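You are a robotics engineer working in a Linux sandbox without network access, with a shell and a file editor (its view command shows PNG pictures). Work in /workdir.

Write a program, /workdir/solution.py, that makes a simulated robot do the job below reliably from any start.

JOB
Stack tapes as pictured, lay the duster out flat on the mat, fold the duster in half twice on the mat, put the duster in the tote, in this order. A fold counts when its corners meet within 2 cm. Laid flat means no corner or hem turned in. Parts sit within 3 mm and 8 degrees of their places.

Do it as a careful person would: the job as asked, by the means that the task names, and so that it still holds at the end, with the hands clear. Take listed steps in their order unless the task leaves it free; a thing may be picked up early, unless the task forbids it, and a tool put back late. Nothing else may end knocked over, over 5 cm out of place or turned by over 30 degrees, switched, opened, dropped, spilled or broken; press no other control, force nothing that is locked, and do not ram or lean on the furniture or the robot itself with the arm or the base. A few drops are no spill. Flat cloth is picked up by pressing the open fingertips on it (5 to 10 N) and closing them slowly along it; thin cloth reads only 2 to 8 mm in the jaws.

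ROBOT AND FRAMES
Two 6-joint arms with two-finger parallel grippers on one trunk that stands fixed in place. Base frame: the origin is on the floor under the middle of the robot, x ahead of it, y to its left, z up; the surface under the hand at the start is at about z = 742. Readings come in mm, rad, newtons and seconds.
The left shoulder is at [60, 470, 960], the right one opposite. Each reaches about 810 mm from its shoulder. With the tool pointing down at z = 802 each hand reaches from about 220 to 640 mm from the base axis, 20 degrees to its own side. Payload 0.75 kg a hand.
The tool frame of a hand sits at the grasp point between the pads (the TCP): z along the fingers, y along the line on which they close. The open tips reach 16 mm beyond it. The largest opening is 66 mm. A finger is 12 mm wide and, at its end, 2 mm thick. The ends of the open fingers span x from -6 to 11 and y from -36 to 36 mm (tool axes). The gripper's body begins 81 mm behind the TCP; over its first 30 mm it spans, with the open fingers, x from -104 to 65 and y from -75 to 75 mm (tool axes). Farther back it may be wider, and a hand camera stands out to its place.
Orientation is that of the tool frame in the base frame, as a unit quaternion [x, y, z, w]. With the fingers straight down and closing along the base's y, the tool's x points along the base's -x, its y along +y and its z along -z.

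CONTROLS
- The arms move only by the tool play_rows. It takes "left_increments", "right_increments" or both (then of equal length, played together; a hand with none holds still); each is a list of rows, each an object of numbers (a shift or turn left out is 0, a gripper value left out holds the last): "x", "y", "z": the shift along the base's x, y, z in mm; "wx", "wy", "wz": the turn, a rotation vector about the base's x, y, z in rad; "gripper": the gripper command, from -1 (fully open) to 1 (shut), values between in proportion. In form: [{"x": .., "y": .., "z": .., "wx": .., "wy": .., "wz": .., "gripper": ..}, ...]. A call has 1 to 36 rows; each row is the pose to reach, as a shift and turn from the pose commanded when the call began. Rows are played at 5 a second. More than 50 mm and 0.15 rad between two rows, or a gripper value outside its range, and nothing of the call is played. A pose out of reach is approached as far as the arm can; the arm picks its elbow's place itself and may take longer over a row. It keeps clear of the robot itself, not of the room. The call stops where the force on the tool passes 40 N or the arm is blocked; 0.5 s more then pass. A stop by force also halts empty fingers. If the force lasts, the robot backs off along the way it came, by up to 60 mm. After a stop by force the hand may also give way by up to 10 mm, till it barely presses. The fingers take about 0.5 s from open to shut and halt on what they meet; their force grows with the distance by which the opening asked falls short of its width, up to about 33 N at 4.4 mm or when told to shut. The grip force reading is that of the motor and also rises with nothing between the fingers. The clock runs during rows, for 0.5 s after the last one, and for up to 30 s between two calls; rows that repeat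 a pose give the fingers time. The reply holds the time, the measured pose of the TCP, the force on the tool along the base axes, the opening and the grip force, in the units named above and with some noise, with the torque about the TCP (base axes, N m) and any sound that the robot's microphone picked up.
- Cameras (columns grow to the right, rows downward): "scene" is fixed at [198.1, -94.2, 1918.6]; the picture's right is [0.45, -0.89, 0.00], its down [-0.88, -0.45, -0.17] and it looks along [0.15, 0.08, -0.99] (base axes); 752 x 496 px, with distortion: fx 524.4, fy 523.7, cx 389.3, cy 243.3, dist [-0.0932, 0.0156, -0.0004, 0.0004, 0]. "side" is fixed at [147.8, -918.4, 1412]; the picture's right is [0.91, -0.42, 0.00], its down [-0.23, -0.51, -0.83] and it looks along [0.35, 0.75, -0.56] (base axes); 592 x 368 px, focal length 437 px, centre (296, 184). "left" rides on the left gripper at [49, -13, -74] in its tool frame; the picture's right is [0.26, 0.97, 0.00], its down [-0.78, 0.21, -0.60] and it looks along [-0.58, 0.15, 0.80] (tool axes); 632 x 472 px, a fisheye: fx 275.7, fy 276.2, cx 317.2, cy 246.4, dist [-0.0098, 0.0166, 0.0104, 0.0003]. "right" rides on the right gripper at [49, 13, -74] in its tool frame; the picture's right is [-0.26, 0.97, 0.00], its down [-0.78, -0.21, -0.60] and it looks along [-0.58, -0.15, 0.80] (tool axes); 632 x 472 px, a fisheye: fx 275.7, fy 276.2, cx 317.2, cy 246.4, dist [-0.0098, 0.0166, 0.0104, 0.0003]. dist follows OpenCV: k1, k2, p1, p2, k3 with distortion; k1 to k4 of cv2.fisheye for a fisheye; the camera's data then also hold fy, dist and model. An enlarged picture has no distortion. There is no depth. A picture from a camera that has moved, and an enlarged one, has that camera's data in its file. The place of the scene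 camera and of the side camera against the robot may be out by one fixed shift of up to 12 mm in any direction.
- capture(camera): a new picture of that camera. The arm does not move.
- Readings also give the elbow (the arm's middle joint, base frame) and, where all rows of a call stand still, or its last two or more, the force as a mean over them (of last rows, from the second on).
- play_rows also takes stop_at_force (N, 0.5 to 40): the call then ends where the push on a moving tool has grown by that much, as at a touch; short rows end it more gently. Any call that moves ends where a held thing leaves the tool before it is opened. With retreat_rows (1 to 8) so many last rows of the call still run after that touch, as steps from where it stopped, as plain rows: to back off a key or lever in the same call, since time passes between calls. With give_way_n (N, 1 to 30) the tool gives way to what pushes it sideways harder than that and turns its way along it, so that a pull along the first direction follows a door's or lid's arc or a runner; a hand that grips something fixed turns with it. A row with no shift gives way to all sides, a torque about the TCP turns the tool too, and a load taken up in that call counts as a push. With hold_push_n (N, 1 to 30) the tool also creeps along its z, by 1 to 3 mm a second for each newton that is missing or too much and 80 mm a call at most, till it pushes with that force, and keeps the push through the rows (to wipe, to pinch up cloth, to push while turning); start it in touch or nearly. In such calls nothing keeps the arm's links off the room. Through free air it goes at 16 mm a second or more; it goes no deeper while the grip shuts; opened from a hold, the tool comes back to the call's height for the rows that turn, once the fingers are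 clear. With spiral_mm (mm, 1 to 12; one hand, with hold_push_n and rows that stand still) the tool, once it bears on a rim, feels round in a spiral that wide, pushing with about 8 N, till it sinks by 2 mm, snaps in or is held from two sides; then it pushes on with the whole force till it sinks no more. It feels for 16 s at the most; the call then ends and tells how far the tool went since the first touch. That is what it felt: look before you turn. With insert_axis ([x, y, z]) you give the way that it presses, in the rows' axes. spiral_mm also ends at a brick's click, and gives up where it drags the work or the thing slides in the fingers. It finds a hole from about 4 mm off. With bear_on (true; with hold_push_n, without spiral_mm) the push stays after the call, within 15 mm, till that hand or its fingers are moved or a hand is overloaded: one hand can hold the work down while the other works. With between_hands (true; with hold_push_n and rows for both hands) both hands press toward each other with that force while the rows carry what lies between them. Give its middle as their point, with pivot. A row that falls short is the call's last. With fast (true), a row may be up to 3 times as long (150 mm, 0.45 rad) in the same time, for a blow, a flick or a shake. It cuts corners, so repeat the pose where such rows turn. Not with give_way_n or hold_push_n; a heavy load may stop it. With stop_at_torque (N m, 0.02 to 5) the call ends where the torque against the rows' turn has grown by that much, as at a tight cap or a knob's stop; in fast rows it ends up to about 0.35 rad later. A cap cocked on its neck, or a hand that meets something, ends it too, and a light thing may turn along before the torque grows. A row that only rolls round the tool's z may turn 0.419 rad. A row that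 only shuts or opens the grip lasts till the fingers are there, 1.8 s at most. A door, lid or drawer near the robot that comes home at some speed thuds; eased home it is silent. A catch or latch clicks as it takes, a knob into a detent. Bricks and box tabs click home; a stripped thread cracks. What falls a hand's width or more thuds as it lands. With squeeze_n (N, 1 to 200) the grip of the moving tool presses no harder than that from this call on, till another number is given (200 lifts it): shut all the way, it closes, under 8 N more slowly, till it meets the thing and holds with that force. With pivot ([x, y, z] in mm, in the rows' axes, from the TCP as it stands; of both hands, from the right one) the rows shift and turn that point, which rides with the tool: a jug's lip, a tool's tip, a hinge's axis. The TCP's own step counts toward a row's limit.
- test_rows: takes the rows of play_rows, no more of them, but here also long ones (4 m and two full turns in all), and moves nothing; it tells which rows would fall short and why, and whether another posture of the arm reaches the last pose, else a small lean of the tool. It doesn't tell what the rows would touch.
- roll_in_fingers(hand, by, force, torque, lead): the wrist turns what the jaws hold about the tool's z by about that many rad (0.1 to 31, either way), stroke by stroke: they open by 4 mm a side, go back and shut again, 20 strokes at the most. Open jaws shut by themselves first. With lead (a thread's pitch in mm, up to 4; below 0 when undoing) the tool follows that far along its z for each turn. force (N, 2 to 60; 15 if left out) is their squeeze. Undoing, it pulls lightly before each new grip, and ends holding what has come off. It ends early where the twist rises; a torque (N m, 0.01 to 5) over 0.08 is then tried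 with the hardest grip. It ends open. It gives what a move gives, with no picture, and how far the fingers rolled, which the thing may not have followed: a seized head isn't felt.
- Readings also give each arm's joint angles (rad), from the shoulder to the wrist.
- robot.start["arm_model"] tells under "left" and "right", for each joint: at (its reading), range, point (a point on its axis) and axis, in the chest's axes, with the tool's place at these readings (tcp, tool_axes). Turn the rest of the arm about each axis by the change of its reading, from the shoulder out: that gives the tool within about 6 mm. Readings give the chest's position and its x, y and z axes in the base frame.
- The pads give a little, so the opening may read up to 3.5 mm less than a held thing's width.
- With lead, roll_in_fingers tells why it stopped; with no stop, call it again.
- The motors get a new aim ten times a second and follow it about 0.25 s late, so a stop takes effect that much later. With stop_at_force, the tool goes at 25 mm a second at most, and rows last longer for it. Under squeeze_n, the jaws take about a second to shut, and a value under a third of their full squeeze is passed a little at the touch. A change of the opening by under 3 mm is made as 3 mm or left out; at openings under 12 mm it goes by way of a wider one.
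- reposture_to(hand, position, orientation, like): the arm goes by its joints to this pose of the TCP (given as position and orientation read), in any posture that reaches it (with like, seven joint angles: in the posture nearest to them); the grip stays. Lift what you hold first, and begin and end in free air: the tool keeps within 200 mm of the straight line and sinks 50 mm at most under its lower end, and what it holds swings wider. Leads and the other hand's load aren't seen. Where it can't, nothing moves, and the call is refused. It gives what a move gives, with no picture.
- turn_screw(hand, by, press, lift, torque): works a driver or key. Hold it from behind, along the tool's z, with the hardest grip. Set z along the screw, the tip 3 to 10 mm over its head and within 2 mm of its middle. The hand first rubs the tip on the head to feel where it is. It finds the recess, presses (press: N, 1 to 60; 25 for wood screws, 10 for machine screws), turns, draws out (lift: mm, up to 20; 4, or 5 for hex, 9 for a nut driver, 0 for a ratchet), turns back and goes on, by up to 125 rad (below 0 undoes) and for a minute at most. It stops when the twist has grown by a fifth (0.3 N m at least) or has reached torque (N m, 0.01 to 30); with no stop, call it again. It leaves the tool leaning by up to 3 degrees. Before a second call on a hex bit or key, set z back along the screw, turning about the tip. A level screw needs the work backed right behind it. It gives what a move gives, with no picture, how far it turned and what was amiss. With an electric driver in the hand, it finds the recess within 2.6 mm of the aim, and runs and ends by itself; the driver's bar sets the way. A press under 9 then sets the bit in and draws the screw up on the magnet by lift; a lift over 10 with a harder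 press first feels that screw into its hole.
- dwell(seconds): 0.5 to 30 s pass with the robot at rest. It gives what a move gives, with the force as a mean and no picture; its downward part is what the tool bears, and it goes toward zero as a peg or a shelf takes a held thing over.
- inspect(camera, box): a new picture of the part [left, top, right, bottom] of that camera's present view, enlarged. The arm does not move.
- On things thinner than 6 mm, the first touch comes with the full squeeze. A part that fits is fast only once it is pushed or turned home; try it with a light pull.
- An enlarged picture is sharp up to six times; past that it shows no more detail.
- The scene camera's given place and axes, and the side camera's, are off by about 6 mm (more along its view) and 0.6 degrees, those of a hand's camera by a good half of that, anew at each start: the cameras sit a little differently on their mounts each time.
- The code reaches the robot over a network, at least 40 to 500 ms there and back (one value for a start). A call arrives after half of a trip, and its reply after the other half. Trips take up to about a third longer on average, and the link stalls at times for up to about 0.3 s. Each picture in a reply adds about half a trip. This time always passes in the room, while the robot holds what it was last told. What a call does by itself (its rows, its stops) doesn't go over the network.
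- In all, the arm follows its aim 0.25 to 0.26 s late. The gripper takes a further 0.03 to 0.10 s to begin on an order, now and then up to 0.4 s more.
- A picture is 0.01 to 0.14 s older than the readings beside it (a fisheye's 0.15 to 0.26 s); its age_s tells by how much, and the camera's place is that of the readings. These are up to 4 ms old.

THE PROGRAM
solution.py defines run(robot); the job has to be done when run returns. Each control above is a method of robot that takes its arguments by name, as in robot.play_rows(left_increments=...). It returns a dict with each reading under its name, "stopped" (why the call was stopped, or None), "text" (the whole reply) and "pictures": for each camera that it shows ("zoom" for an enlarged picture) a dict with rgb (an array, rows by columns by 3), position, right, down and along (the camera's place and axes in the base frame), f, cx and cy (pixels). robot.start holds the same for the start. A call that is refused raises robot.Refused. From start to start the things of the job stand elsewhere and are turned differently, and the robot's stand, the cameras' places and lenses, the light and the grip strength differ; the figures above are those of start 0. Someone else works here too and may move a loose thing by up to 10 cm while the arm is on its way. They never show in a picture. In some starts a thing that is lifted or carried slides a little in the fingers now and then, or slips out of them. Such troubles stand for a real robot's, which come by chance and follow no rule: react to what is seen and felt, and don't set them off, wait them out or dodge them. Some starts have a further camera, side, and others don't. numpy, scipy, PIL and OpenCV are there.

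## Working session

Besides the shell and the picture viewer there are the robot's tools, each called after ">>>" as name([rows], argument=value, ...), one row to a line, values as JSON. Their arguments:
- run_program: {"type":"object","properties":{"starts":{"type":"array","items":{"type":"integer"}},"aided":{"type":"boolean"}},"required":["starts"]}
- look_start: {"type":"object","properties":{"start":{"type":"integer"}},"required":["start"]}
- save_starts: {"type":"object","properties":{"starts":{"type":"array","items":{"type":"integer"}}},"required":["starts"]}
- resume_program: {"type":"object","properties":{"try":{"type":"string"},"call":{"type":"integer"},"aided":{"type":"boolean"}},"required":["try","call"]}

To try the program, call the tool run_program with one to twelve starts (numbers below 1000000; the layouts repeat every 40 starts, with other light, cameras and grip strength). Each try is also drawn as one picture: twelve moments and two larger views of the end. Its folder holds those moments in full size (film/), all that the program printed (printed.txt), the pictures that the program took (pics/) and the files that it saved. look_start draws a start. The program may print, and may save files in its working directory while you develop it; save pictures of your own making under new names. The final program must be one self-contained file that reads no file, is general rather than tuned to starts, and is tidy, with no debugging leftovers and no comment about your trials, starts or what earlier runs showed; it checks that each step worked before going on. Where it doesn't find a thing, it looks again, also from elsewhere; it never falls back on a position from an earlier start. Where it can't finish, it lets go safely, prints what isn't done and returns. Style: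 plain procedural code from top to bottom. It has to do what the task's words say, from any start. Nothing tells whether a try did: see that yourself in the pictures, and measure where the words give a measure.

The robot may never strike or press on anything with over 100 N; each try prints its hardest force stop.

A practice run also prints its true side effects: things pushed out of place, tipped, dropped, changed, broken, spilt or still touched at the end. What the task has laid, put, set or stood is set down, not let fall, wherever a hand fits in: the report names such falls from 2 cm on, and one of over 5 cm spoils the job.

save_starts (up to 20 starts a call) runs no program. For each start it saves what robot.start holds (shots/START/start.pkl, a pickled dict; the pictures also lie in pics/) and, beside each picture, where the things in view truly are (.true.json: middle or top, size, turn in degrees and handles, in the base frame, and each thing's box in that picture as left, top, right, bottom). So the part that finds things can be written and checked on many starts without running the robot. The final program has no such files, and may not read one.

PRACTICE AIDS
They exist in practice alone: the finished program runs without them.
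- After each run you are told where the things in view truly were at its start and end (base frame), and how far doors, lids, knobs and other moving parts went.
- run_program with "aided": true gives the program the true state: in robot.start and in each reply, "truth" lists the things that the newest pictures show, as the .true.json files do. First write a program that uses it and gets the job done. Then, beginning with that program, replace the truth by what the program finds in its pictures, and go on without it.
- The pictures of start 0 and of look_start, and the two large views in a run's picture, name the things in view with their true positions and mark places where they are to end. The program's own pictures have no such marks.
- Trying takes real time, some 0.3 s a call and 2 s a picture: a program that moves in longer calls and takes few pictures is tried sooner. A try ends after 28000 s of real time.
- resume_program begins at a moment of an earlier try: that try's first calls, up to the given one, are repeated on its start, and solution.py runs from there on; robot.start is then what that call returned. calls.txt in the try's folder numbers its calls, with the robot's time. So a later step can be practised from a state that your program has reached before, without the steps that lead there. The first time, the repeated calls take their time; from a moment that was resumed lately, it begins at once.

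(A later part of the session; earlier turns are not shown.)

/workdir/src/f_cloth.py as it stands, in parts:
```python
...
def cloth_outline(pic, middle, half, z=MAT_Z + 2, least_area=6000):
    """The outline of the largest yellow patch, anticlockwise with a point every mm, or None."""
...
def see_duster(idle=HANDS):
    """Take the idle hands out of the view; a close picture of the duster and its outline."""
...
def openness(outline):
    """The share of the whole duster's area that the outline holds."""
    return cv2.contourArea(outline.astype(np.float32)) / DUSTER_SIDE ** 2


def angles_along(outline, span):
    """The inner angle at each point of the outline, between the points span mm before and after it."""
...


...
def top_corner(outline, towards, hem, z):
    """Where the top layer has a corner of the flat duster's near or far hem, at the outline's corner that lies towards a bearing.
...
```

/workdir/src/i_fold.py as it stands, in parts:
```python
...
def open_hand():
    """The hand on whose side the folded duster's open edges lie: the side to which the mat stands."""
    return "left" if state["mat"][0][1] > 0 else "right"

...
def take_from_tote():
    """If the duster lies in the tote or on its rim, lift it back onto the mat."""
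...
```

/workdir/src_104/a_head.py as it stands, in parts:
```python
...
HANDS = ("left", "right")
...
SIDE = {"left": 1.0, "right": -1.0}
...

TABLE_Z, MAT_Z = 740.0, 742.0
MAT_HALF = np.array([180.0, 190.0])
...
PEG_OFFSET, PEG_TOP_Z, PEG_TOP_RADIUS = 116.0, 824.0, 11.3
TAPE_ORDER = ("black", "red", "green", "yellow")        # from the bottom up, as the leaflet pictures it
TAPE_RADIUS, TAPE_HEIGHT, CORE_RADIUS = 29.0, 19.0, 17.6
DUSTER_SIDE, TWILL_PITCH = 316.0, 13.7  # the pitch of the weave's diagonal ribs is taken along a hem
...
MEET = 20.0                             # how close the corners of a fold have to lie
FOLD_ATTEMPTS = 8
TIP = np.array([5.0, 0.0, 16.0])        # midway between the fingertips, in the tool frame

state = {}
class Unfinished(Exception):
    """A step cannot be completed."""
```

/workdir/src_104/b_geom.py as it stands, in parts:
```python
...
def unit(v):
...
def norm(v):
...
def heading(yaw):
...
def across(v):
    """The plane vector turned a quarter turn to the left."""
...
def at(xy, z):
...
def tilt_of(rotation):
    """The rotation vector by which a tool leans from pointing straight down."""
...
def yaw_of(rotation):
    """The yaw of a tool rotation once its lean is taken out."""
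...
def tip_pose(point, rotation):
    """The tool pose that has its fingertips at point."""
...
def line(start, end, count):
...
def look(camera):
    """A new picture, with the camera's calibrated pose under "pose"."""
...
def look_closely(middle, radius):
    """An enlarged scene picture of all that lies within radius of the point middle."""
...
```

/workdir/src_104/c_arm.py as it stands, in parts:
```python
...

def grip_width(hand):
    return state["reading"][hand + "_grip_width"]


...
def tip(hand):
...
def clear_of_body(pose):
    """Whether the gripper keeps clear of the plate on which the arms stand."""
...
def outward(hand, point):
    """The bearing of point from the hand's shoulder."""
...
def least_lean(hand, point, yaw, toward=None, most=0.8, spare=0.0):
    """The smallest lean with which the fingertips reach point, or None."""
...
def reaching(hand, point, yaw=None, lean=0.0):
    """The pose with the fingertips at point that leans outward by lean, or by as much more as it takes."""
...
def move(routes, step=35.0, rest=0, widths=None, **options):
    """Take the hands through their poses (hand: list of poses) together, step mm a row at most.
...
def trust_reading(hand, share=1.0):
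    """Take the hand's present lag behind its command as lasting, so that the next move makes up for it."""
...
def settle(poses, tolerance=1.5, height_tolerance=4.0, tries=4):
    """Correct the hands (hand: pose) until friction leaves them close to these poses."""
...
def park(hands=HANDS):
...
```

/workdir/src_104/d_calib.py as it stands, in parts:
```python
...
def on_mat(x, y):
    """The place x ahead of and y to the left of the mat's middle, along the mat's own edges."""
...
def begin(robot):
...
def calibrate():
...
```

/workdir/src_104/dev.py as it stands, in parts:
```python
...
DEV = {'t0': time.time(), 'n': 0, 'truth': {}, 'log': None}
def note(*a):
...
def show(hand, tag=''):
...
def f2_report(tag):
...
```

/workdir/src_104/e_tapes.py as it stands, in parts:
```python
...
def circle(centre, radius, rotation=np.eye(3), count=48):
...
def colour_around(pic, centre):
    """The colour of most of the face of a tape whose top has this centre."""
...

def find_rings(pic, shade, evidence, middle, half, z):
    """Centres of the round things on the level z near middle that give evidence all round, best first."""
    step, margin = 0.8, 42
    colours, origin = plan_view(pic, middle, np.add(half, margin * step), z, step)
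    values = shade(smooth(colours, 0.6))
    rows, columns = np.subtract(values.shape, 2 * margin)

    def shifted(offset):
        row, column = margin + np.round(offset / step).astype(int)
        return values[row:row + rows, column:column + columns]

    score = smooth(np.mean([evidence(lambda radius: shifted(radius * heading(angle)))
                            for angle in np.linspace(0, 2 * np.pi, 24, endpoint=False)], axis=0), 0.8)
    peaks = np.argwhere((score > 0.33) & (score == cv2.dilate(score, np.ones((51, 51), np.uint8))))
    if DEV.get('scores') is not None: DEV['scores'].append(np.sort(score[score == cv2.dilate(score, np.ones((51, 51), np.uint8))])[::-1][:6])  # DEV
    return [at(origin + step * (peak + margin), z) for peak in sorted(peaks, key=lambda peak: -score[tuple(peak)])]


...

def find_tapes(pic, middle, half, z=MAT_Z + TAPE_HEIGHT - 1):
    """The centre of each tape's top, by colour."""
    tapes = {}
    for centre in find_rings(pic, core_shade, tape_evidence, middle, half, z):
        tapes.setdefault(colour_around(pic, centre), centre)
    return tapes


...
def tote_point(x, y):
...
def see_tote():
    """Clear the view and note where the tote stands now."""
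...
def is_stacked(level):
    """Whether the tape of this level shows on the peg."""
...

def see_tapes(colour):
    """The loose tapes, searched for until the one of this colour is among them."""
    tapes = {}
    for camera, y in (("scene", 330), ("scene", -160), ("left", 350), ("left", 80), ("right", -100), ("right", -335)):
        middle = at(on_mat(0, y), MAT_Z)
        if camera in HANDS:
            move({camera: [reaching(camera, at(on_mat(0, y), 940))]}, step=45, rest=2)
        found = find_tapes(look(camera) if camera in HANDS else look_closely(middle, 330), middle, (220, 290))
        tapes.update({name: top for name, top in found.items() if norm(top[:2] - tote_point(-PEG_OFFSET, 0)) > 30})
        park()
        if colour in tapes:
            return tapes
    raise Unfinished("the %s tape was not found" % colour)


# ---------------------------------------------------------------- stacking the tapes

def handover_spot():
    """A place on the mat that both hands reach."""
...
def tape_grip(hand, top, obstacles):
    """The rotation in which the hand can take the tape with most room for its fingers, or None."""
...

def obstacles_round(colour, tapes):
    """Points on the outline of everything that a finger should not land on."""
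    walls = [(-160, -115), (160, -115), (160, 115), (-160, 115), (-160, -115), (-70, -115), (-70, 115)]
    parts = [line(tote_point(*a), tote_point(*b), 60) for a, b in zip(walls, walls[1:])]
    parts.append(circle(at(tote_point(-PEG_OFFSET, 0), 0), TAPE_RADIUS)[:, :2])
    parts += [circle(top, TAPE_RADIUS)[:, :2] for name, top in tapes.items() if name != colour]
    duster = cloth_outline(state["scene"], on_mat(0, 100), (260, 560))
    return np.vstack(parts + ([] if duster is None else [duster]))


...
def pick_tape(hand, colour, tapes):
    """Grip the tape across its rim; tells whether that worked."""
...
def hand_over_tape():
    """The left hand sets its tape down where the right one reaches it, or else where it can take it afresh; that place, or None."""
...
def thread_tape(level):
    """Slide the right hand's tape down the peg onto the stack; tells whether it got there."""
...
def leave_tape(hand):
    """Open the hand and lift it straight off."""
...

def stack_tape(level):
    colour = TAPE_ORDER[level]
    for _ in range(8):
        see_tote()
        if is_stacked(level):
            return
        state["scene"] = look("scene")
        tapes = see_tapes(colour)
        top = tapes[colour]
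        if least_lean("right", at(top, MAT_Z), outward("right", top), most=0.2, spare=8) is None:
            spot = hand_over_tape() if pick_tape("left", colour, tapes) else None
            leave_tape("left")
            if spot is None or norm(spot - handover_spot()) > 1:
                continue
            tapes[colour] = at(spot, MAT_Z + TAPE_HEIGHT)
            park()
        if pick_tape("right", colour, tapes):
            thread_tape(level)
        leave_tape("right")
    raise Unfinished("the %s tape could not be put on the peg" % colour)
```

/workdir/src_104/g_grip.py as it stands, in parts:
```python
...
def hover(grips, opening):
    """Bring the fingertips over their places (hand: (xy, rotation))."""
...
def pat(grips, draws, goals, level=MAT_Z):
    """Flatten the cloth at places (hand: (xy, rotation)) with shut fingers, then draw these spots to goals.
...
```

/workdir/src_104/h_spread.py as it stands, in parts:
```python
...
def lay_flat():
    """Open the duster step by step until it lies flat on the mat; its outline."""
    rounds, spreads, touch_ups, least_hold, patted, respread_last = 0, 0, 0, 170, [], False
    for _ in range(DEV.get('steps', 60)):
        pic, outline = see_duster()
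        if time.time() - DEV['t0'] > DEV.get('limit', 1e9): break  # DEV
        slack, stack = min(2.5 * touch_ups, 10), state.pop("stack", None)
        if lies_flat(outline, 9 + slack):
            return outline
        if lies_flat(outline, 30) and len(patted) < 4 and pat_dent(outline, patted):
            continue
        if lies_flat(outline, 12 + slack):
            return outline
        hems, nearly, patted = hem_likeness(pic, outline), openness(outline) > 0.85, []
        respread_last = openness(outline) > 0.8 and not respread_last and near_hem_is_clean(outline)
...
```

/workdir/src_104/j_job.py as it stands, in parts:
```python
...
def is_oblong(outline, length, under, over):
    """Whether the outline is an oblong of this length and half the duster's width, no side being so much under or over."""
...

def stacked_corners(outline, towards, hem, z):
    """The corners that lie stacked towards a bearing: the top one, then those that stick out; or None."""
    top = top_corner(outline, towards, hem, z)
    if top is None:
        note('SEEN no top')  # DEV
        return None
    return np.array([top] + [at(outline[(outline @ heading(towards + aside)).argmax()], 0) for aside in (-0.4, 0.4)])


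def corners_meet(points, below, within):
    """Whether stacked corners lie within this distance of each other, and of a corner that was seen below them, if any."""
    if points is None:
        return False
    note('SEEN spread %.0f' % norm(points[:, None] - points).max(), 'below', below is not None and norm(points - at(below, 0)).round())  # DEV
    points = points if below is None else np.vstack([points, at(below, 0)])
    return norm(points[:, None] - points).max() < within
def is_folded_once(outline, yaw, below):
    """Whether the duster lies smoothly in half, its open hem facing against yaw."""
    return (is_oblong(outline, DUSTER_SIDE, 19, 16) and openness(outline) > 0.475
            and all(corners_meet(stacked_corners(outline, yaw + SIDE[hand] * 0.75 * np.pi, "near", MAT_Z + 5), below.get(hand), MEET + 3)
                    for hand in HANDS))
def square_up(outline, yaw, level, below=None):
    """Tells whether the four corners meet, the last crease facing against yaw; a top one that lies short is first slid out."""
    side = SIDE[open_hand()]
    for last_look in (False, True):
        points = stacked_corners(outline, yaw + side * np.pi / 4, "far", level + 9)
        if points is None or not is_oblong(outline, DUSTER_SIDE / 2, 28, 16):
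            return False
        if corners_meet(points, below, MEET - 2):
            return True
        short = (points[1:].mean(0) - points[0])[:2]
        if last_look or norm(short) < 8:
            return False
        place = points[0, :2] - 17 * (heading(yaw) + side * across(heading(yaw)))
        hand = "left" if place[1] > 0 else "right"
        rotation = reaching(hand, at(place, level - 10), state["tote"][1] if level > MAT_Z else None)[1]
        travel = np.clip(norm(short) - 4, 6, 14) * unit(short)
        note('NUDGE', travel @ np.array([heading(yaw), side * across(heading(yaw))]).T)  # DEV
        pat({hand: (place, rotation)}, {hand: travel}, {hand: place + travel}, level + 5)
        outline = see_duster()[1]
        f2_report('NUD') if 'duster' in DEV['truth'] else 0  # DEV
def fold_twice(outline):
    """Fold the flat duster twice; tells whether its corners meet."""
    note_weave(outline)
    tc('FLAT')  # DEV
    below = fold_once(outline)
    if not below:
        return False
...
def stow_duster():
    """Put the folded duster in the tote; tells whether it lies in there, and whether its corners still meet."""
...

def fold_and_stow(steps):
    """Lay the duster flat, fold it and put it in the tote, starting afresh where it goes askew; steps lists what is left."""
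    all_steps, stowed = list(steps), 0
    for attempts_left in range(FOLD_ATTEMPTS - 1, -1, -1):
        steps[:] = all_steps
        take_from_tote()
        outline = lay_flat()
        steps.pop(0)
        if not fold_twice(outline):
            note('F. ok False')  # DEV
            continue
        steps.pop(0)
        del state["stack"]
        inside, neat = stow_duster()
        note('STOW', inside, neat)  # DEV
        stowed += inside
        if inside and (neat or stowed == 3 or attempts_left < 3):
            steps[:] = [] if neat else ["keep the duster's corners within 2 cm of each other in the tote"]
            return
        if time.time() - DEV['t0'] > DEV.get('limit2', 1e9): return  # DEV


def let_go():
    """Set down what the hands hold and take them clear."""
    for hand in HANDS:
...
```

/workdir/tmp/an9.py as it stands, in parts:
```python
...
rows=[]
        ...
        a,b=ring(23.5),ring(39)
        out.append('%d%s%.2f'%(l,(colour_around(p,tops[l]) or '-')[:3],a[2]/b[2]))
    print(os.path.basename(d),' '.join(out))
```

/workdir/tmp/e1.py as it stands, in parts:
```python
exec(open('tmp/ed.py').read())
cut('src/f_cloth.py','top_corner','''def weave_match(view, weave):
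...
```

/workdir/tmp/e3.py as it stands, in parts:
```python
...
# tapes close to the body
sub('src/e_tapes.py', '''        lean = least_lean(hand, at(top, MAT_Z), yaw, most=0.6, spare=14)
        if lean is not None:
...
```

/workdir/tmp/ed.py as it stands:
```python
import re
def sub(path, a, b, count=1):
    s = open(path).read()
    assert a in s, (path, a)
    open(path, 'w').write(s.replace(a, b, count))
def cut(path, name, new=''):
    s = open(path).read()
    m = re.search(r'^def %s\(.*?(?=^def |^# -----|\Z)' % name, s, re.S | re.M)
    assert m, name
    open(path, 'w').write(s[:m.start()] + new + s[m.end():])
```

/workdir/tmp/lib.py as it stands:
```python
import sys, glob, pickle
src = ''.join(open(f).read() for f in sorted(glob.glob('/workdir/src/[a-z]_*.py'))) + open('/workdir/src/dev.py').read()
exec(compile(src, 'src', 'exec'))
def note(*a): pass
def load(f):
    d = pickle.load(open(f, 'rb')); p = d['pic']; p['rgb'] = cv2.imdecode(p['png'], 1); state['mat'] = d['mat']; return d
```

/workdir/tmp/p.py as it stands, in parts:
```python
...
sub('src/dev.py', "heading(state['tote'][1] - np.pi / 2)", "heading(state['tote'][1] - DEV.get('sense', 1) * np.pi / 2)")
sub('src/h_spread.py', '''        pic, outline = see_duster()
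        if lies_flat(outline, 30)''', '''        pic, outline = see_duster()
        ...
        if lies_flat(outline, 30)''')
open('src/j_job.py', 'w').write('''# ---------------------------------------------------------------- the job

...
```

```bash
cd /workdir && python3 - <<'E'
s=open('tmp/an9.py').read()
s=s.replace("""        out.append('%d%s%.2f'%(l,(colour_around(p,tops[l]) or '-')[:3],a[2]/b[2]))""","""        DEV['scores']=[]; find_rings(p,core_shade,held_tape_evidence,tops[l],6,tops[l][2]); c=(colour_around(p,tops[l]) or '-')[:3]
        rows.append((l,c,float(DEV['scores'][0][0]),os.path.basename(d)))""").replace("    print(os.path.basename(d),' '.join(out))","""for l in range(4):
    for c in sorted({r[1] for r in rows}):
        v=sorted(round(r[2],2) for r in rows if r[0]==l and r[1]==c)
        if v: print(l,c,len(v),v[:6],v[-3:])""")
open('tmp/an10.py','w').write(s)
E
python3 tmp/an10.py
```

```text
0 bla 45 [-0.07, -0.05, -0.04, -0.03, -0.03, -0.03] [0.32, 0.32, 0.34]
0 blu 54 [-0.11, -0.1, -0.09, -0.09, -0.08, -0.08] [0.02, 0.02, 0.03]
1 bla 61 [-0.03, -0.03, -0.03, -0.03, -0.02, -0.02] [0.3, 0.32, 0.33]
1 blu 2 [0.04, 0.06] [0.04, 0.06]
1 red 45 [-0.02, -0.02, -0.01, -0.01, -0.01, 0.0] [0.37, 0.37, 0.38]
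2 bla 2 [0.1, 0.27] [0.1, 0.27]
2 gre 46 [0.01, 0.02, 0.02, 0.02, 0.03, 0.03] [0.44, 0.46, 0.48]
2 red 54 [-0.02, -0.02, -0.01, -0.01, -0.01, -0.01] [0.37, 0.37, 0.39]
3 bla 2 [0.16, 0.22] [0.16, 0.22]
3 gre 52 [0.01, 0.02, 0.03, 0.03, 0.03, 0.03] [0.45, 0.45, 0.5]
3 red 2 [0.33, 0.33] [0.33, 0.33]
3 yel 44 [0.01, 0.05, 0.05, 0.08, 0.08, 0.1] [0.55, 0.55, 0.58]
```

```bash
cd /workdir && cat > tmp/e2.py <<'E'
exec(open('tmp/ed.py').read())
T='src/e_tapes.py'
sub(T,'def find_rings(pic, shade, evidence, middle, half, z):','def find_rings(pic, shade, evidence, middle, half, z, least=0.33):')
sub(T,'(score > 0.33) &','(score > least) &')
sub(T,'''def find_tapes(pic, middle, half, z=MAT_Z + TAPE_HEIGHT - 1):''','''def find_tapes(pic, middle, half, least=0.33):''')
sub(T,'''tape_evidence, middle, half, z):
        tapes.setdefault''','''tape_evidence, middle, half, MAT_Z + TAPE_HEIGHT - 1, least):
        tapes.setdefault''')
cut(T,'see_tapes','''def see_tapes(colour):
    """The loose tapes, searched for until the one of this colour is among them; last as a faint ring, which a tilted one gives."""
    tapes = {}
    for camera, y, least in (("scene", 330, 0.33), ("scene", -160, 0.33), ("left", 350, 0.33), ("left", 80, 0.33),
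                             ("right", -100, 0.33), ("right", -335, 0.33), ("scene", 330, 0.22), ("scene", -160, 0.22)):
        middle = at(on_mat(0, y), MAT_Z)
        if camera in HANDS:
            move({camera: [reaching(camera, at(on_mat(0, y), 940))]}, step=45, rest=2)
        found = find_tapes(look(camera) if camera in HANDS else look_closely(middle, 330), middle, (220, 290), least)
        tapes = {**{name: top for name, top in found.items() if norm(top[:2] - tote_point(-PEG_OFFSET, 0)) > 30}, **tapes}
        park()
        if colour in tapes:
            break
    return tapes


''')
cut(T,'obstacles_round','''def solids_round(colour, tapes):
    """Points on the tote's walls and on the rims of the other tapes."""
    walls = [(-160, -115), (160, -115), (160, 115), (-160, 115), (-160, -115), (-70, -115), (-70, 115)]
    parts = [line(tote_point(*a), tote_point(*b), 60) for a, b in zip(walls, walls[1:])]
    parts.append(circle(at(tote_point(-PEG_OFFSET, 0), 0), TAPE_RADIUS)[:, :2])
    return np.vstack(parts + [circle(top, TAPE_RADIUS)[:, :2] for name, top in tapes.items() if name != colour])


def obstacles_round(colour, tapes):
    """Points on the outline of everything that a finger should not land on."""
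    duster = cloth_outline(state["scene"], on_mat(0, 100), (260, 560))
    return np.vstack([solids_round(colour, tapes)] + ([] if duster is None else [duster]))


def drag_free(hand, top, support):
    """With shut fingers in its hole, draw a tape off the support that it leans on."""
    rotation = reaching(hand, at(top, MAT_Z))[1]
    note('DRAG', hand, top, support)  # DEV
    if clear_of_body(tip_pose(at(top, MAT_Z), rotation)) and hover({hand: (top[:2], rotation)}, 0):
        settle({hand: tip_pose(at(top, MAT_Z + 48), rotation)}, 2.0, 5.0, 2)
        trust_reading(hand)
        move({hand: [tip_pose(at(top, MAT_Z + 13), rotation)]}, step=10, rest=1, stop_at_force=15)
        show(hand, 'in hole')  # DEV
        move({hand: [shifted(hand, 48 * unit(top[:2] - support), tip(hand)[2] - MAT_Z)]}, step=10, rest=1)
        move({hand: [shifted(hand, 0, 70)]}, step=15)


''')
cut(T,'stack_tape','''def stack_tape(level):
    colour, threaded = TAPE_ORDER[level], False
    for _ in range(10):
        see_tote()
        if threaded and is_stacked(level):
            return
        state["scene"], threaded = look("scene"), False
        tapes = see_tapes(colour)
        if colour not in tapes:
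            if is_stacked(level):       # it has slipped out of the fingers onto the peg
                return
            raise Unfinished("the %s tape was not found" % colour)
        top, solids = tapes[colour], solids_round(colour, tapes)
        hand = "left" if least_lean("right", at(top, MAT_Z), outward("right", top), most=0.2, spare=8) is None else "right"
        if norm(solids - top[:2]).min() < TAPE_RADIUS - 5:
            drag_free(hand, top, solids[norm(solids - top[:2]).argmin()])
            continue
        if hand == "left":
            spot = hand_over_tape() if pick_tape("left", colour, tapes) else None
            leave_tape("left")
            if spot is None or norm(spot - handover_spot()) > 1:
                continue
            tapes[colour] = at(spot, MAT_Z + TAPE_HEIGHT)
            park()
        threaded = pick_tape("right", colour, tapes) and thread_tape(level)
        leave_tape("right")
    raise Unfinished("the %s tape could not be put on the peg" % colour)


''')
E
python3 tmp/e2.py && cat > t_tilt.py <<'E'
@guarded
def run(robot):
    begin(robot)
    calibrate()
    tapes = None
    see_tote(); state['scene'] = look('scene')
    level = [l for l in range(4) if is_stacked(l) and (l == 3 or not is_stacked(l + 1))]
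    level = 1 if state['mat'][0][0] < 440 else 3
    note('level', level)
    stack_tape(level)
    print('stacked', level)
E
./mk.sh t_tilt.py; python3 chk.py 1; grep -n -i -B1 -A1 "left the tool" runs/060_start8/calls.txt runs/061_start6/calls.txt | cut -c1-200 | tail; grep "left the tool" runs/061_start6/notes.txt | cut -c1-100; sed -n '100,112p' runs/060_start8/calls.txt | cut -c1-110;  tail -22 runs/061_start6/calls.txt | cut -c1-110
```

```text
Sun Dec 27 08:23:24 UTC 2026
unused local in Spy {'__init__', '__getattr__'}
unused local in run {'tapes'}
unused {'TABLE_Z', 'sys', 'zoom_corners', 'probe', 'log_pinch', 'variant', 'load_state', 'os', 'named_corners', 'short_end', 'cal_report', 'pairs'}
[152 243s 175r] stopped: stopped in row 12 (right hand): the held thing left the tool; the commanded
100 188.8 s play_rows
101 190.3 s play_rows
102 192.5 s play_rows
103 195.7 s play_rows
104 197.5 s play_rows
105 199.5 s play_rows
106 202.7 s play_rows
107 203.1 s capture
108 203.8 s inspect
109 204.5 s capture
110 205.3 s inspect
111 206.1 s inspect
112 209.3 s play_rows
151 243.2 s play_rows
152 246.7 s play_rows
153 248.3 s play_rows
154 249.6 s play_rows
155 252.5 s play_rows
156 252.7 s capture
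157 253.0 s inspect
158 253.3 s capture
159 253.6 s inspect
160 254.0 s inspect
161 256.3 s play_rows
162 256.5 s capture
163 258.8 s play_rows
164 261.9 s play_rows
165 262.1 s capture
166 265.2 s play_rows
167 269.0 s play_rows
168 269.2 s capture
169 273.0 s play_rows
170 275.7 s play_rows
171 275.9 s capture
172 278.6 s play_rows
```

```bash
cd /workdir && cat src/d_calib.py
```

```text
# ---------------------------------------------------------------- the mat and the calibration

def on_mat(x, y):
    """The place x ahead of and y to the left of the mat's middle, along the mat's own edges."""
    middle, yaw = state["mat"]
    return middle + x * heading(yaw) + y * across(heading(yaw))


def mat_outline(mat):
    """Points on the mat's rim, with the rim's direction and its outward normal."""
    middle, yaw = mat
    axes = np.array([heading(yaw), across(heading(yaw))])
    corners = middle + (MAT_HALF * [[-1, -1], [1, -1], [1, 1], [-1, 1]]) @ axes
    shares = np.linspace(0.03, 0.97, 24)
    points = np.array([at(a + s * (b - a), MAT_Z) for a, b in zip(corners, np.roll(corners, -1, 0)) for s in shares])
    tangents = np.repeat(unit(np.c_[np.roll(corners, -1, 0) - corners, np.zeros(4)]), len(shares), 0)
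    return points, tangents, np.cross(tangents, UP)


def mat_edge(pic, pose, width, mat=None):
    """The mat's rim as the picture shows it: grey within, bright without."""
    dim, strong = smooth(pic["rgb"].min(2), 0.8), smooth(pic["rgb"].max(2), 0.8)
    white = np.percentile(dim, 88)

    def strength(lines):
        low, high = sample(dim, lines), sample(strong, lines)
        inside, outside = low[:, :-12], low[:, 12:]
        fits = (inside > 0.15 * white) & (inside < 0.68 * outside) & (outside > 0.45 * white)
        return rise(low) * (fits & (high[:, :-12] < 1.7 * inside))

    points, tangents, normals = mat_outline(mat or state["mat"])
    pixels, normals = edge_normals(pic, points, tangents, normals, pose)
    pixels, height = strongest_steps(pixels, normals, width, strength)
    seen = height > 0.04 * white
    return points[seen], pixels[seen], normals[seen]


def find_mat(pic):
    """The mat's middle and yaw: the grey rectangle with bright table all round."""
    step = 4.0
    colours, origin = plan_view(pic, (500, 0), 700, MAT_Z, step)
    grey = np.log(np.maximum(colours.min(2), 0) + 15)
    half = np.round(MAT_HALF / step).astype(int)
    centre = (grey.shape[1] - 1) / 2
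    best = (-np.inf,)
    for yaw in np.radians(np.arange(-45, 46, 2)):
        warp = cv2.getRotationMatrix2D((centre, centre), -np.degrees(yaw), 1)
        turned = cv2.warpAffine(grey, warp, grey.shape[::-1], borderMode=cv2.BORDER_REPLICATE)
        bands = cv2.blur(turned, (2 * half[1], 3)), cv2.blur(turned, (3, 2 * half[0]))
        contrasts = [np.roll(bands[axis], side * (half[axis] + 2), axis) - np.roll(bands[axis], side * (half[axis] - 2), axis)
                     for axis in (0, 1) for side in (-1, 1)]
        score = (np.mean(contrasts, axis=0) + np.min(contrasts, axis=0)) / 2
        row, column = np.unravel_index(score.argmax(), score.shape)
        if score.max() > best[0]:
            column, row = cv2.invertAffineTransform(warp) @ (column, row, 1)
            best = (score.max(), origin + step * np.array([row, column]), yaw)
    if best[0] < 0.25:
        return None
    values = np.r_[best[1], best[2]]
    for width in (8, 4):
        _, pixels, normals = edge = mat_edge(pic, pic["pose"], width, (values[:2], values[2]))
        local = (edge[0][:, :2] - values[:2]) @ np.array([heading(values[2]), across(heading(values[2]))]).T

        def misfit(v):
            places = v[:2] + local @ np.array([heading(v[2]), across(heading(v[2]))])
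            return edge_misfit(pic, (np.c_[places, np.full(len(places), MAT_Z)], pixels, normals), pic["pose"])

        if len(pixels) < 40:
            return None
        values = least_squares(misfit, values, loss="soft_l1", x_scale=[1, 1, 0.005]).x
    return values[:2], values[2]


def calibrate_scene():
    """Find the mat, then set the scene camera's pose so that the mat's rim fits its enlarged picture."""
    for _ in range(3):
        state["scene"] = look("scene")
        state["mat"] = find_mat(state["scene"])
        if state["mat"]:
            break
    else:
        raise Unfinished("the mat was not found")
    place, axes = state["scene_pose"] = state["scene"]["pose"]
    middle = at(state["mat"][0], MAT_Z)
    pic = look_closely(middle, 280)

    def posed(v):
        return middle + turn(v[3:]) @ (place - middle) + v[:3], turn(v[3:]) @ axes

    values = np.zeros(6)
    for width in (10, 4):
        edge = mat_edge(pic, posed(values), width)
        values = least_squares(lambda v: np.r_[edge_misfit(pic, edge, posed(v)), v[:3] / 20, v[3:] / 0.012],
                               values, loss="soft_l1", f_scale=0.5, x_scale=[1] * 3 + [0.002] * 3).x
    state["scene"]["pose"] = state["scene_pose"] = posed(values)


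def finger_outline():
    """Points on the edges of the open fingers that the hand camera sees against the room (tool frame)."""
    points, tangents, normals = [], [], []
    for side in (-1, 1):
        edges = [((0, 33 * side, 16), (1, 0, 0), (0, -side, 0), np.linspace(2, 8, 6)),
                 ((0, 33 * side, 16), (-0.356, 0.097 * side, -1), (0, -side, 0), np.linspace(3, 28, 8)),
                 ((9.8, 34.9 * side, 16), (0.197, 0.448 * side, -1), (1, 0, 0), np.linspace(3, 25, 8))]
        for start, tangent, normal, distances in edges:
            points += [np.add(start, np.multiply(tangent, d)) for d in distances]
            tangents += [tangent] * len(distances)
            normals += [normal] * len(distances)
    return np.array(points), np.array(tangents, float), np.array(normals, float)


def camera_in_tool(pic):
    place, rotation = pic["read"]
    return rotation.T @ (pic["given"][0] - place), rotation.T @ pic["given"][1]


def finger_edge(pics):
    """The fingers' edges in a hand's pictures, which tell how the camera sits on its mount."""
    pic = pics[-1]
    grey = smooth(np.sort([p["rgb"].mean(2) for p in pics], axis=0)[-2:].mean(0), 0.7)
    place, axes = camera_in_tool(pic)
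    points, tangents, normals = finger_outline()
    shifts = np.mgrid[-12:12.1:1, -12:12.1:1, -12:12.1:2].reshape(3, -1).T @ axes.T
    seen = [sample(np.log(grey + 10), project(pic, ((points + side * normals)[None] - shifts[:, None]).reshape(-1, 3),
                                              (place, axes))) for side in (1.2, -1.2)]
    pose = place + shifts[np.nan_to_num(seen[0] - seen[1]).reshape(len(shifts), -1).mean(1).argmax()], axes
    pixels, normals = edge_normals(pic, points, tangents, normals, pose)
    pixels, _ = strongest_steps(pixels, normals, 6, lambda lines: rise(sample(grey, lines)))
    return pic, (points, pixels, normals)


ERROR_SPREAD = np.array([0.012] * 3 + [0.035] * 3 + [0.008, 0.008, 0.015] + [15, 15, 4] + [4] * 3 + [0.006] * 3)


def fit_errors(hand, slack=0.5):
    """Fit the arm's errors to all that its camera has seen of the mat's rim and of the fingers."""
    def misfit(scaled):
        errors = scaled * ERROR_SPREAD
        parts = [edge_misfit(pic, pic["edge"], hand_camera_pose(pic, errors)) for pic in state["views"][hand]]
        if hand in state["fingers"]:
            pic, edge = state["fingers"][hand]
            parts.append(0.5 * edge_misfit(pic, edge, mounted(camera_in_tool(pic), errors)))
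        misses = np.concatenate(parts)
        return np.r_[slack * np.sign(misses) * np.sqrt(np.log1p((misses / slack) ** 2)), 0.5 * scaled]

    state["errors"][hand] = ERROR_SPREAD * least_squares(misfit, state["errors"][hand] / ERROR_SPREAD, max_nfev=15).x


def calibrate_hand(hand):
    """Look at the mat from several poses and fit the arm's errors."""
    side = SIDE[hand]
    views = state["views"][hand]
    for x, y, height, twist, lean in ((-150, 150, 230, 0.0, 0.0), (-160, 130, 140, -0.9, 0.0), (-160, -20, 150, -0.3, 0.3),
                                      (-60, 60, 190, 0.5, 0.45), (-40, 180, 130, 0.9, 0.0), (20, 150, 150, 0.0, 0.3)):
        point = at(on_mat(x, side * y), MAT_Z + height)
        yaw = outward(hand, point) - side * twist
        move({hand: [reaching(hand, point, yaw, lean)]}, step=45, rest=4, widths={hand: OPENING})
        trust_reading(hand, 0.3)
        views.append(look(hand))
    state["fingers"][hand] = finger_edge(views)
    for width in (45, 25, 10, 4):
        for pic in views:
            pic["edge"] = mat_edge(pic, hand_camera_pose(pic, state["errors"][hand]), width)
        fit_errors(hand, max(0.6, width / 6))
    misses = np.concatenate([edge_misfit(pic, pic["edge"], hand_camera_pose(pic, state["errors"][hand])) for pic in views])
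    return (abs(misses) < 1.5).sum() > 150


def begin(robot):
    state.clear()
    start = robot.start
    state.update(robot=robot, reading=start, missed=[], bunched=False, cut={}, fingers={}, views={hand: [] for hand in HANDS},
                 errors={hand: np.zeros(18) for hand in HANDS},
                 shoulder={hand: np.add(start["chest position"], start["arm_model"][hand]["point"][1]) for hand in HANDS})
    state["aim"] = {hand: read_pose(hand) for hand in HANDS}


def calibrate():
    park()
    calibrate_scene()
    for hand in HANDS:
        if not any(calibrate_hand(hand) for _ in range(2)):
            raise Unfinished("the %s hand could not be calibrated" % hand)
        park([hand])
    shift = at(np.mean([state["errors"][hand][9:11] for hand in HANDS], axis=0), 0)      # how far the scene camera's place is out
    note('frame shift', shift)  # DEV
    state["mat"] = state["mat"][0] - shift[:2], state["mat"][1]
    state["scene"]["pose"] = state["scene_pose"] = state["scene_pose"][0] - shift, state["scene_pose"][1]
    for hand in HANDS:
        state["errors"][hand][9:12] -= shift
```

```bash
cd /workdir && cat > tmp/e3.py <<'E'
exec(open('tmp/ed.py').read())
J='src/j_job.py'
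cut(J,'stacked_corners','''def stacked_corners(outline, towards, hem, z):
    """The corners that lie stacked towards a bearing: the top one, then the tips that the outline shows; or None."""
    top = top_corner(outline, towards, hem, z)
    if top is None:
        note('SEEN no top')  # DEV
        return None
    outermost, angles = outline[(outline @ heading(towards)).argmax()], angles_along(outline, 5)
    sharp = (angles < 2.2) & (angles <= np.roll(angles, 1)) & (angles <= np.roll(angles, -1)) & (norm(outline - outermost) < 42)
    return np.array([top] + [at(point, 0) for point in [outermost, *outline[sharp]]])


''')
cut(J,'corners_meet','''def corners_meet(points, below, within):
    """Whether stacked corners lie within this distance of each other, and of a corner that was seen below them, if any."""
    if points is None:
        return False
    note('SEEN spread %.0f' % norm(points[:, None] - points).max(), 'below', below is not None and norm(points - at(below, 0)).round())  # DEV
    points = points if below is None else np.vstack([points, at(below, 0)])
    return norm(points[:, None] - points).max() < within


''')
cut(J,'is_folded_once','''def is_folded_once(outline, yaw, below):
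    """Whether the duster lies smoothly in half, its open hem facing against yaw."""
    return (is_oblong(outline, DUSTER_SIDE, 19, 16) and openness(outline) > 0.475
            and all(corners_meet(stacked_corners(outline, yaw + SIDE[hand] * 0.75 * np.pi, "near", MAT_Z + 5), below.get(hand), MEET + 3)
                    for hand in HANDS))


''')
cut(J,'square_up','''def square_up(outline, yaw, level, below=None):
    """Tells whether the four corners meet, the last crease facing against yaw; a top one that lies short is first slid out."""
    side = SIDE[open_hand()]
    margin = 2 if time_left() > FOLD_TIME else 0
    for last_look in (False, True):
        points = stacked_corners(outline, yaw + side * np.pi / 4, "far", level + 9)
        if points is None or not is_oblong(outline, DUSTER_SIDE / 2, 28, 22):
            return False
        if corners_meet(points, below, MEET - margin):
            return True
        top = points[0, :2]
        lower = [point for point in [*points[1:, :2], below] if point is not None and norm(point - top) > 5] or [top]
        short = (np.min(lower, axis=0) + np.max(lower, axis=0)) / 2 - top
        if last_look or norm(short) < 7:
            return False
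        place = top - 17 * (heading(yaw) + side * across(heading(yaw)))
        hand = "left" if place[1] > 0 else "right"
        rotation = reaching(hand, at(place, level - 10), state["tote"][1] if level > MAT_Z else None)[1]
        travel = min(0.55 * norm(short), 10) * unit(short)
        note('NUDGE', travel @ np.array([heading(yaw), side * across(heading(yaw))]).T)  # DEV
        pat({hand: (place, rotation)}, {hand: travel}, {hand: place + travel}, level + 5)
        outline = see_duster()[1]
        f2_report('NUD') if 'duster' in DEV['truth'] else 0  # DEV


''')
cut(J,'fold_and_stow','''def fold_and_stow(steps):
    """Lay the duster flat, fold it and put it in the tote, starting afresh where it goes askew; steps lists what is left."""
    all_steps = list(steps)
    while time_left() > 0:
        steps[:] = all_steps
        take_from_tote()
        outline = lay_flat()
        steps.pop(0)
        if not fold_twice(outline):
            print("The fold's corners were not seen to meet.")
            note('F. ok False')  # DEV
            continue
        steps.pop(0)
        del state["stack"]
        inside, neat = stow_duster()
        note('STOW', inside, neat)  # DEV
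        if inside:
            steps[:] = [] if neat else ["keep the duster's corners within 2 cm of each other in the tote"]
            if neat or time_left() < FOLD_TIME:
                return
        print("The duster was not seen to lie folded in the tote.")


''')
sub('src/a_head.py','FOLD_ATTEMPTS = 8\n','''TIME_LIMIT = 4500.0                     # s; no new fold is begun after this
FOLD_TIME = 1300.0                      # s that it may take to get a good fold, with the attempts that fail
''')
sub('src/a_head.py','TABLE_Z, MAT_Z = 740.0, 742.0','MAT_Z = 742.0')
sub('src/c_arm.py','def grip_width(hand):','''def time_left():
    if time.time() - DEV['t0'] > DEV.get('limit', 1e9): return -1e4  # DEV
    return TIME_LIMIT - state["reading"]["time_s"]


def grip_width(hand):''')
sub('src/h_spread.py',"""    for _ in range(DEV.get('steps', 60)):
        pic, outline = see_duster()
        if time.time() - DEV['t0'] > DEV.get('limit', 1e9): break  # DEV
""","""    while time_left() > -300:
        pic, outline = see_duster()
""")
E
python3 tmp/e3.py && cat > t_tilt.py <<'E'
@guarded
def run(robot):
    robot.start.setdefault('arm_model', {h: {'point': [None, [60, 470 * SIDE[h], 0]]} for h in HANDS})
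    begin(robot)
    calibrate()
    level = 1 if state['mat'][0][0] < 440 else 3
    note('level', level, state['shoulder'])
    stack_tape(level)
    print('stacked', level)
E
./mk.sh t_tilt.py; python3 chk.py 1; ls runs | grep -E "^06[01]_start(8|6)$"
```

```text
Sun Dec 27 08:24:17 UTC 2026
unused local in Spy {'__getattr__', '__init__'}
unused {'cal_report', 'short_end', 'load_state', 'variant', 'sys', 'zoom_corners', 'pairs', 'named_corners', 'probe', 'log_pinch', 'os'}
060_start6
060_start8
061_start6
```

>>> resume_program(try="060_start8", call=106, aided=true)

```text
start 8: the program ran to its end; ended at 574 s after 198 calls; force stops 0; side effects: none; picture: runs/105_start8/film.png
truly, at the start (base frame, mm): black tape roll middle [396.0, 115.0, 749.0], turned -11.0 degrees; red tape roll middle [309.0, 249.0, 749.0], turned 6.0 degrees; green tape roll middle [380.0, 397.0, 749.0], turned 81.0 degrees; yellow tape roll middle [308.0, 141.0, 749.0], turned -86.0 degrees; duster middle [532.0, 192.0, 757.0], its own corners [[586.0, 217.0, 741.0], [600.0, 140.0, 767.0], [443.0, 171.0, 742.0], [454.0, 286.0, 742.0]], 25% lying open; mat top [418.0, -118.0, 742.0], turned -90.0 degrees; tote top [463.0, -453.0, 744.0], turned -90.0 degrees; tote middle [418.0, -453.0, 782.0], turned -90.0 degrees
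truly, at the end (base frame, mm): black tape roll middle [303.0, -453.0, 753.0], turned -104.0 degrees; red tape roll middle [269.0, 162.0, 761.0], turned -12.0 degrees; green tape roll middle [380.0, 397.0, 749.0], turned 81.0 degrees; yellow tape roll middle [308.0, 141.0, 749.0], turned -86.0 degrees; duster middle [532.0, 192.0, 757.0], its own corners [[586.0, 217.0, 741.0], [600.0, 140.0, 767.0], [443.0, 171.0, 742.0], [454.0, 286.0, 742.0]], 25% lying open; mat top [418.0, -118.0, 742.0], turned -90.0 degrees; tote top [463.0, -453.0, 744.0], turned -90.0 degrees; tote middle [418.0, -453.0, 782.0], turned -90.0 degrees; wire hank middle [295.0, -931.0, 753.0], turned 90.0 degrees
EXC Unfinished('the red tape could not be put on the peg') (1055, 'stack_tape')
```

```bash
cd /workdir; head -8 runs/105_start8/notes.txt | cut -c1-200
```

```text
[28 261s 162r] frame shift [ 6.2 -3.5  0. ]
[28 261s 162r] level 1 {'left': array([ 60.1, 470. , 959.9]), 'right': array([  60.1, -470. ,  959.9])}
[45 291s 185r] DRAG left [263.7 168.4 760. ] [279.3 158.9]
[62 323s 209r] DRAG left [264.5 168.4 760. ] [279.3 158.9]
[79 354s 232r] DRAG left [263.7 168.4 760. ] [279.3 158.9]
[96 385s 255r] DRAG left [263.7 168.4 760. ] [279.3 158.9]
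[113 416s 280r] DRAG left [263.7 168.4 760. ] [279.3 158.9]
[130 448s 302r] DRAG left [263.7 168.4 760. ] [279.3 158.9]
```

```bash
cd /workdir && cat > tmp/e4.py <<'E'
exec(open('tmp/ed.py').read())
T='src/e_tapes.py'
cut(T,'drag_free','''def drag_free(hand, top, solids):
    """With shut fingers in its hole, draw a tape off the solid that it leans on."""
    rotation, away = tape_grip(hand, top, solids), unit(top[:2] - solids[norm(solids - top[:2]).argmin()])
    note('DRAG', hand, top, away, rotation is not None and tilt_of(rotation))  # DEV
    if rotation is None:
        return
    move({hand: [reaching(hand, at(top, 880), yaw_of(rotation)), tip_pose(at(top, MAT_Z + 60), rotation)]}, rest=1, widths={hand: 0.0})
    settle({hand: tip_pose(at(top, MAT_Z + 50), rotation)}, 2.0, 5.0, 2)
    trust_reading(hand)
    move({hand: [tip_pose(at(top, MAT_Z + 14), rotation)]}, step=10, rest=1, stop_at_force=15)
    show(hand, 'in hole')  # DEV
    move({hand: [shifted(hand, 48 * away, tip(hand)[2] - MAT_Z)]}, step=10, rest=1)
    move({hand: [shifted(hand, 0, 70)]}, step=15)


''')
sub(T,"drag_free(hand, top, solids[norm(solids - top[:2]).argmin()])","drag_free(hand, top, solids)")
E
python3 tmp/e4.py && python3 - <<'E'
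exec(open('/workdir/tmp/lib.py').read())
st=pickle.load(open(sorted(glob.glob('/workdir/runs/104_start120/*_state.pkl'))[0],'rb'))[0]; state.update(st); state['errors']={h:np.zeros(18) for h in HANDS}
for x in (300,264,240,220,205):
    top=np.array([x,168.,760]); r=tape_grip('left',top,solids_round('red',{'yellow':np.array([308.,141,760])}))
    print(x,r is not None and (tilt_of(r).round(2).tolist(),round(yaw_of(r),2)))
E
```

```text
300 ([0.0, -0.0, 0.0], np.float64(-1.2))
264 ([0.02, 0.1, -0.0], np.float64(-0.23))
240 ([0.04, 0.3, -0.0], np.float64(-0.13))
220 ([0.09, 0.49, -0.0], np.float64(-0.18))
205 ([0.04, 0.6, -0.0], np.float64(-0.07))
```

```bash
cd /workdir && sed -i "s/    stack_tape(level)/    DEV['once'] = 1; stack_tape(level)/" t_tilt.py && python3 - <<'E'
exec(open('tmp/ed.py').read())
sub('src/e_tapes.py',"            drag_free(hand, top, solids)\n","            drag_free(hand, top, solids)\n            DEV['drags'] = DEV.get('drags', 0) + 1; assert not (DEV.get('once') and DEV['drags'] > 2)  # DEV\n")
E
./mk.sh t_tilt.py
```

```text
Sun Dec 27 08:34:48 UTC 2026
```

>>> resume_program(try="060_start8", call=106, aided=true)

```text
start 8: the program ran to its end; ended at 423 s after 112 calls; force stops 0; side effects: none; picture: runs/106_start8/film.png
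truly, at the start (base frame, mm): black tape roll middle [396.0, 115.0, 749.0], turned -11.0 degrees; red tape roll middle [309.0, 249.0, 749.0], turned 6.0 degrees; green tape roll middle [380.0, 397.0, 749.0], turned 81.0 degrees; yellow tape roll middle [308.0, 141.0, 749.0], turned -86.0 degrees; duster middle [532.0, 192.0, 757.0], its own corners [[586.0, 217.0, 741.0], [600.0, 140.0, 767.0], [443.0, 171.0, 742.0], [454.0, 286.0, 742.0]], 25% lying open; mat top [418.0, -118.0, 742.0], turned -90.0 degrees; tote top [463.0, -453.0, 744.0], turned -90.0 degrees; tote middle [418.0, -453.0, 782.0], turned -90.0 degrees
truly, at the end (base frame, mm): black tape roll middle [303.0, -453.0, 753.0], turned -104.0 degrees; red tape roll middle [303.0, -453.0, 772.0], turned -105.0 degrees; green tape roll middle [380.0, 397.0, 749.0], turned 81.0 degrees; yellow tape roll middle [316.0, 136.0, 749.0], turned -85.0 degrees; duster middle [532.0, 192.0, 757.0], its own corners [[586.0, 217.0, 741.0], [600.0, 140.0, 767.0], [443.0, 171.0, 742.0], [454.0, 286.0, 742.0]], 25% lying open; mat top [418.0, -118.0, 742.0], turned -90.0 degrees; tote top [463.0, -453.0, 744.0], turned -90.0 degrees; tote middle [418.0, -453.0, 782.0], turned -90.0 degrees; wire hank middle [295.0, -931.0, 753.0], turned 90.0 degrees
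stacked 1
```

```bash
cd /workdir; cut -c1-170 runs/106_start8/notes.txt | head -14
```

```text
[28 260s 45r] frame shift [ 6.1 -3.6  0. ]
[28 260s 45r] level 1 {'left': array([ 60.1, 470. , 959.9]), 'right': array([  60.1, -470. ,  959.9])}
[45 291s 67r] DRAG left [263.7 168.4 760. ] [-0.9  0.5] [ 0.   0.1 -0. ]
[49 299s 73r] stopped: stopped in row 4 (left hand): the force on the tool changed by as much as was asked; the commanded pose now lies on the row's line, as far along as
[49 301s 73r] in hole left tip [267.  163.2 774.8] lag [0. 0. 0.] [0. 0. 0.] F [0.5, -0.6, 0.0] w 0.0 gf 25.0
[69 338s 96r] DRAG left [266.1 166.  760. ] [-0.8  0.5] [ 0. -0.  0.]
[72 347s 101r] in hole left tip [265.9 165.7 757. ] lag [-0.3 -0.4  1. ] [ 0.2  0.  -0. ] F [0.0, -2.0, 4.0] w 0.0 gf 25.2
[80 360s 110r] pick left red [233.3 190.8 760. ] [232.1 191.2 760. ] twist 0.75 lean 0.40
[82 365s 112r] round tape [232.9 189.9 745. ] left tip [234.8 188.2 747.4] lag [ 1.9 -1.6  2.4] [-0.5 -0.3  0.2] F [-1.9, 4.4, 10.4] w 66.0 gf 0.2
[85 371s 117r] held left 2 [15.3  0.5  3.9] 25.0 [0.82, 0.82]
[86 374s 118r] lowered 3.8 left tip [310.3  44.1 749.5] lag [ 1.3 -1.3  4.6] [-0.2  0.8  0.1] F [-7.6, 12.3, 7.1] w 55.2 gf 31.5
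[87 376s 120r] lowered 3.7 left tip [310.4  43.9 749.3] lag [ 1.4 -1.4  4.5] [-0.3  0.7  0.3] F [-5.3, 7.1, 9.5] w 55.2 gf 31.8
[88 378s 121r] lowered 3.4 left tip [310.5  43.6 749.1] lag [ 1.5 -1.7  4.2] [-0.1  0.4  0.8] F [-8.3, 13.6, 15.9] w 55.2 gf 31.5
[96 392s 131r] pick right red [309.3  47.6 760. ] [309.7  48.8 760. ] twist 0.00 lean 0.04
```

```bash
cd /workdir && sed -i 's/48 \* away/44 \* away/' src/e_tapes.py && sed -i "/DEV\['drags'\]/d" src/e_tapes.py && cat > full.py <<'E'
real_run = run
@guarded
def run(robot):
    DEV['limit'] = 2700
    real_run(robot)
E
./mk.sh full.py; python3 chk.py 1; cat mk.sh
```

```text
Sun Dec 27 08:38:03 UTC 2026
unused local in Spy {'__init__', '__getattr__'}
unused {'log_pinch', 'os', 'named_corners', 'short_end', 'load_state', 'cal_report', 'sys', 'probe', 'variant', 'pairs', 'zoom_corners'}
#!/bin/bash
cd /workdir; cat src/[a-z]_*.py src/dev.py ${1:-exp.py} > solution.py; python3 -m py_compile solution.py; date
```

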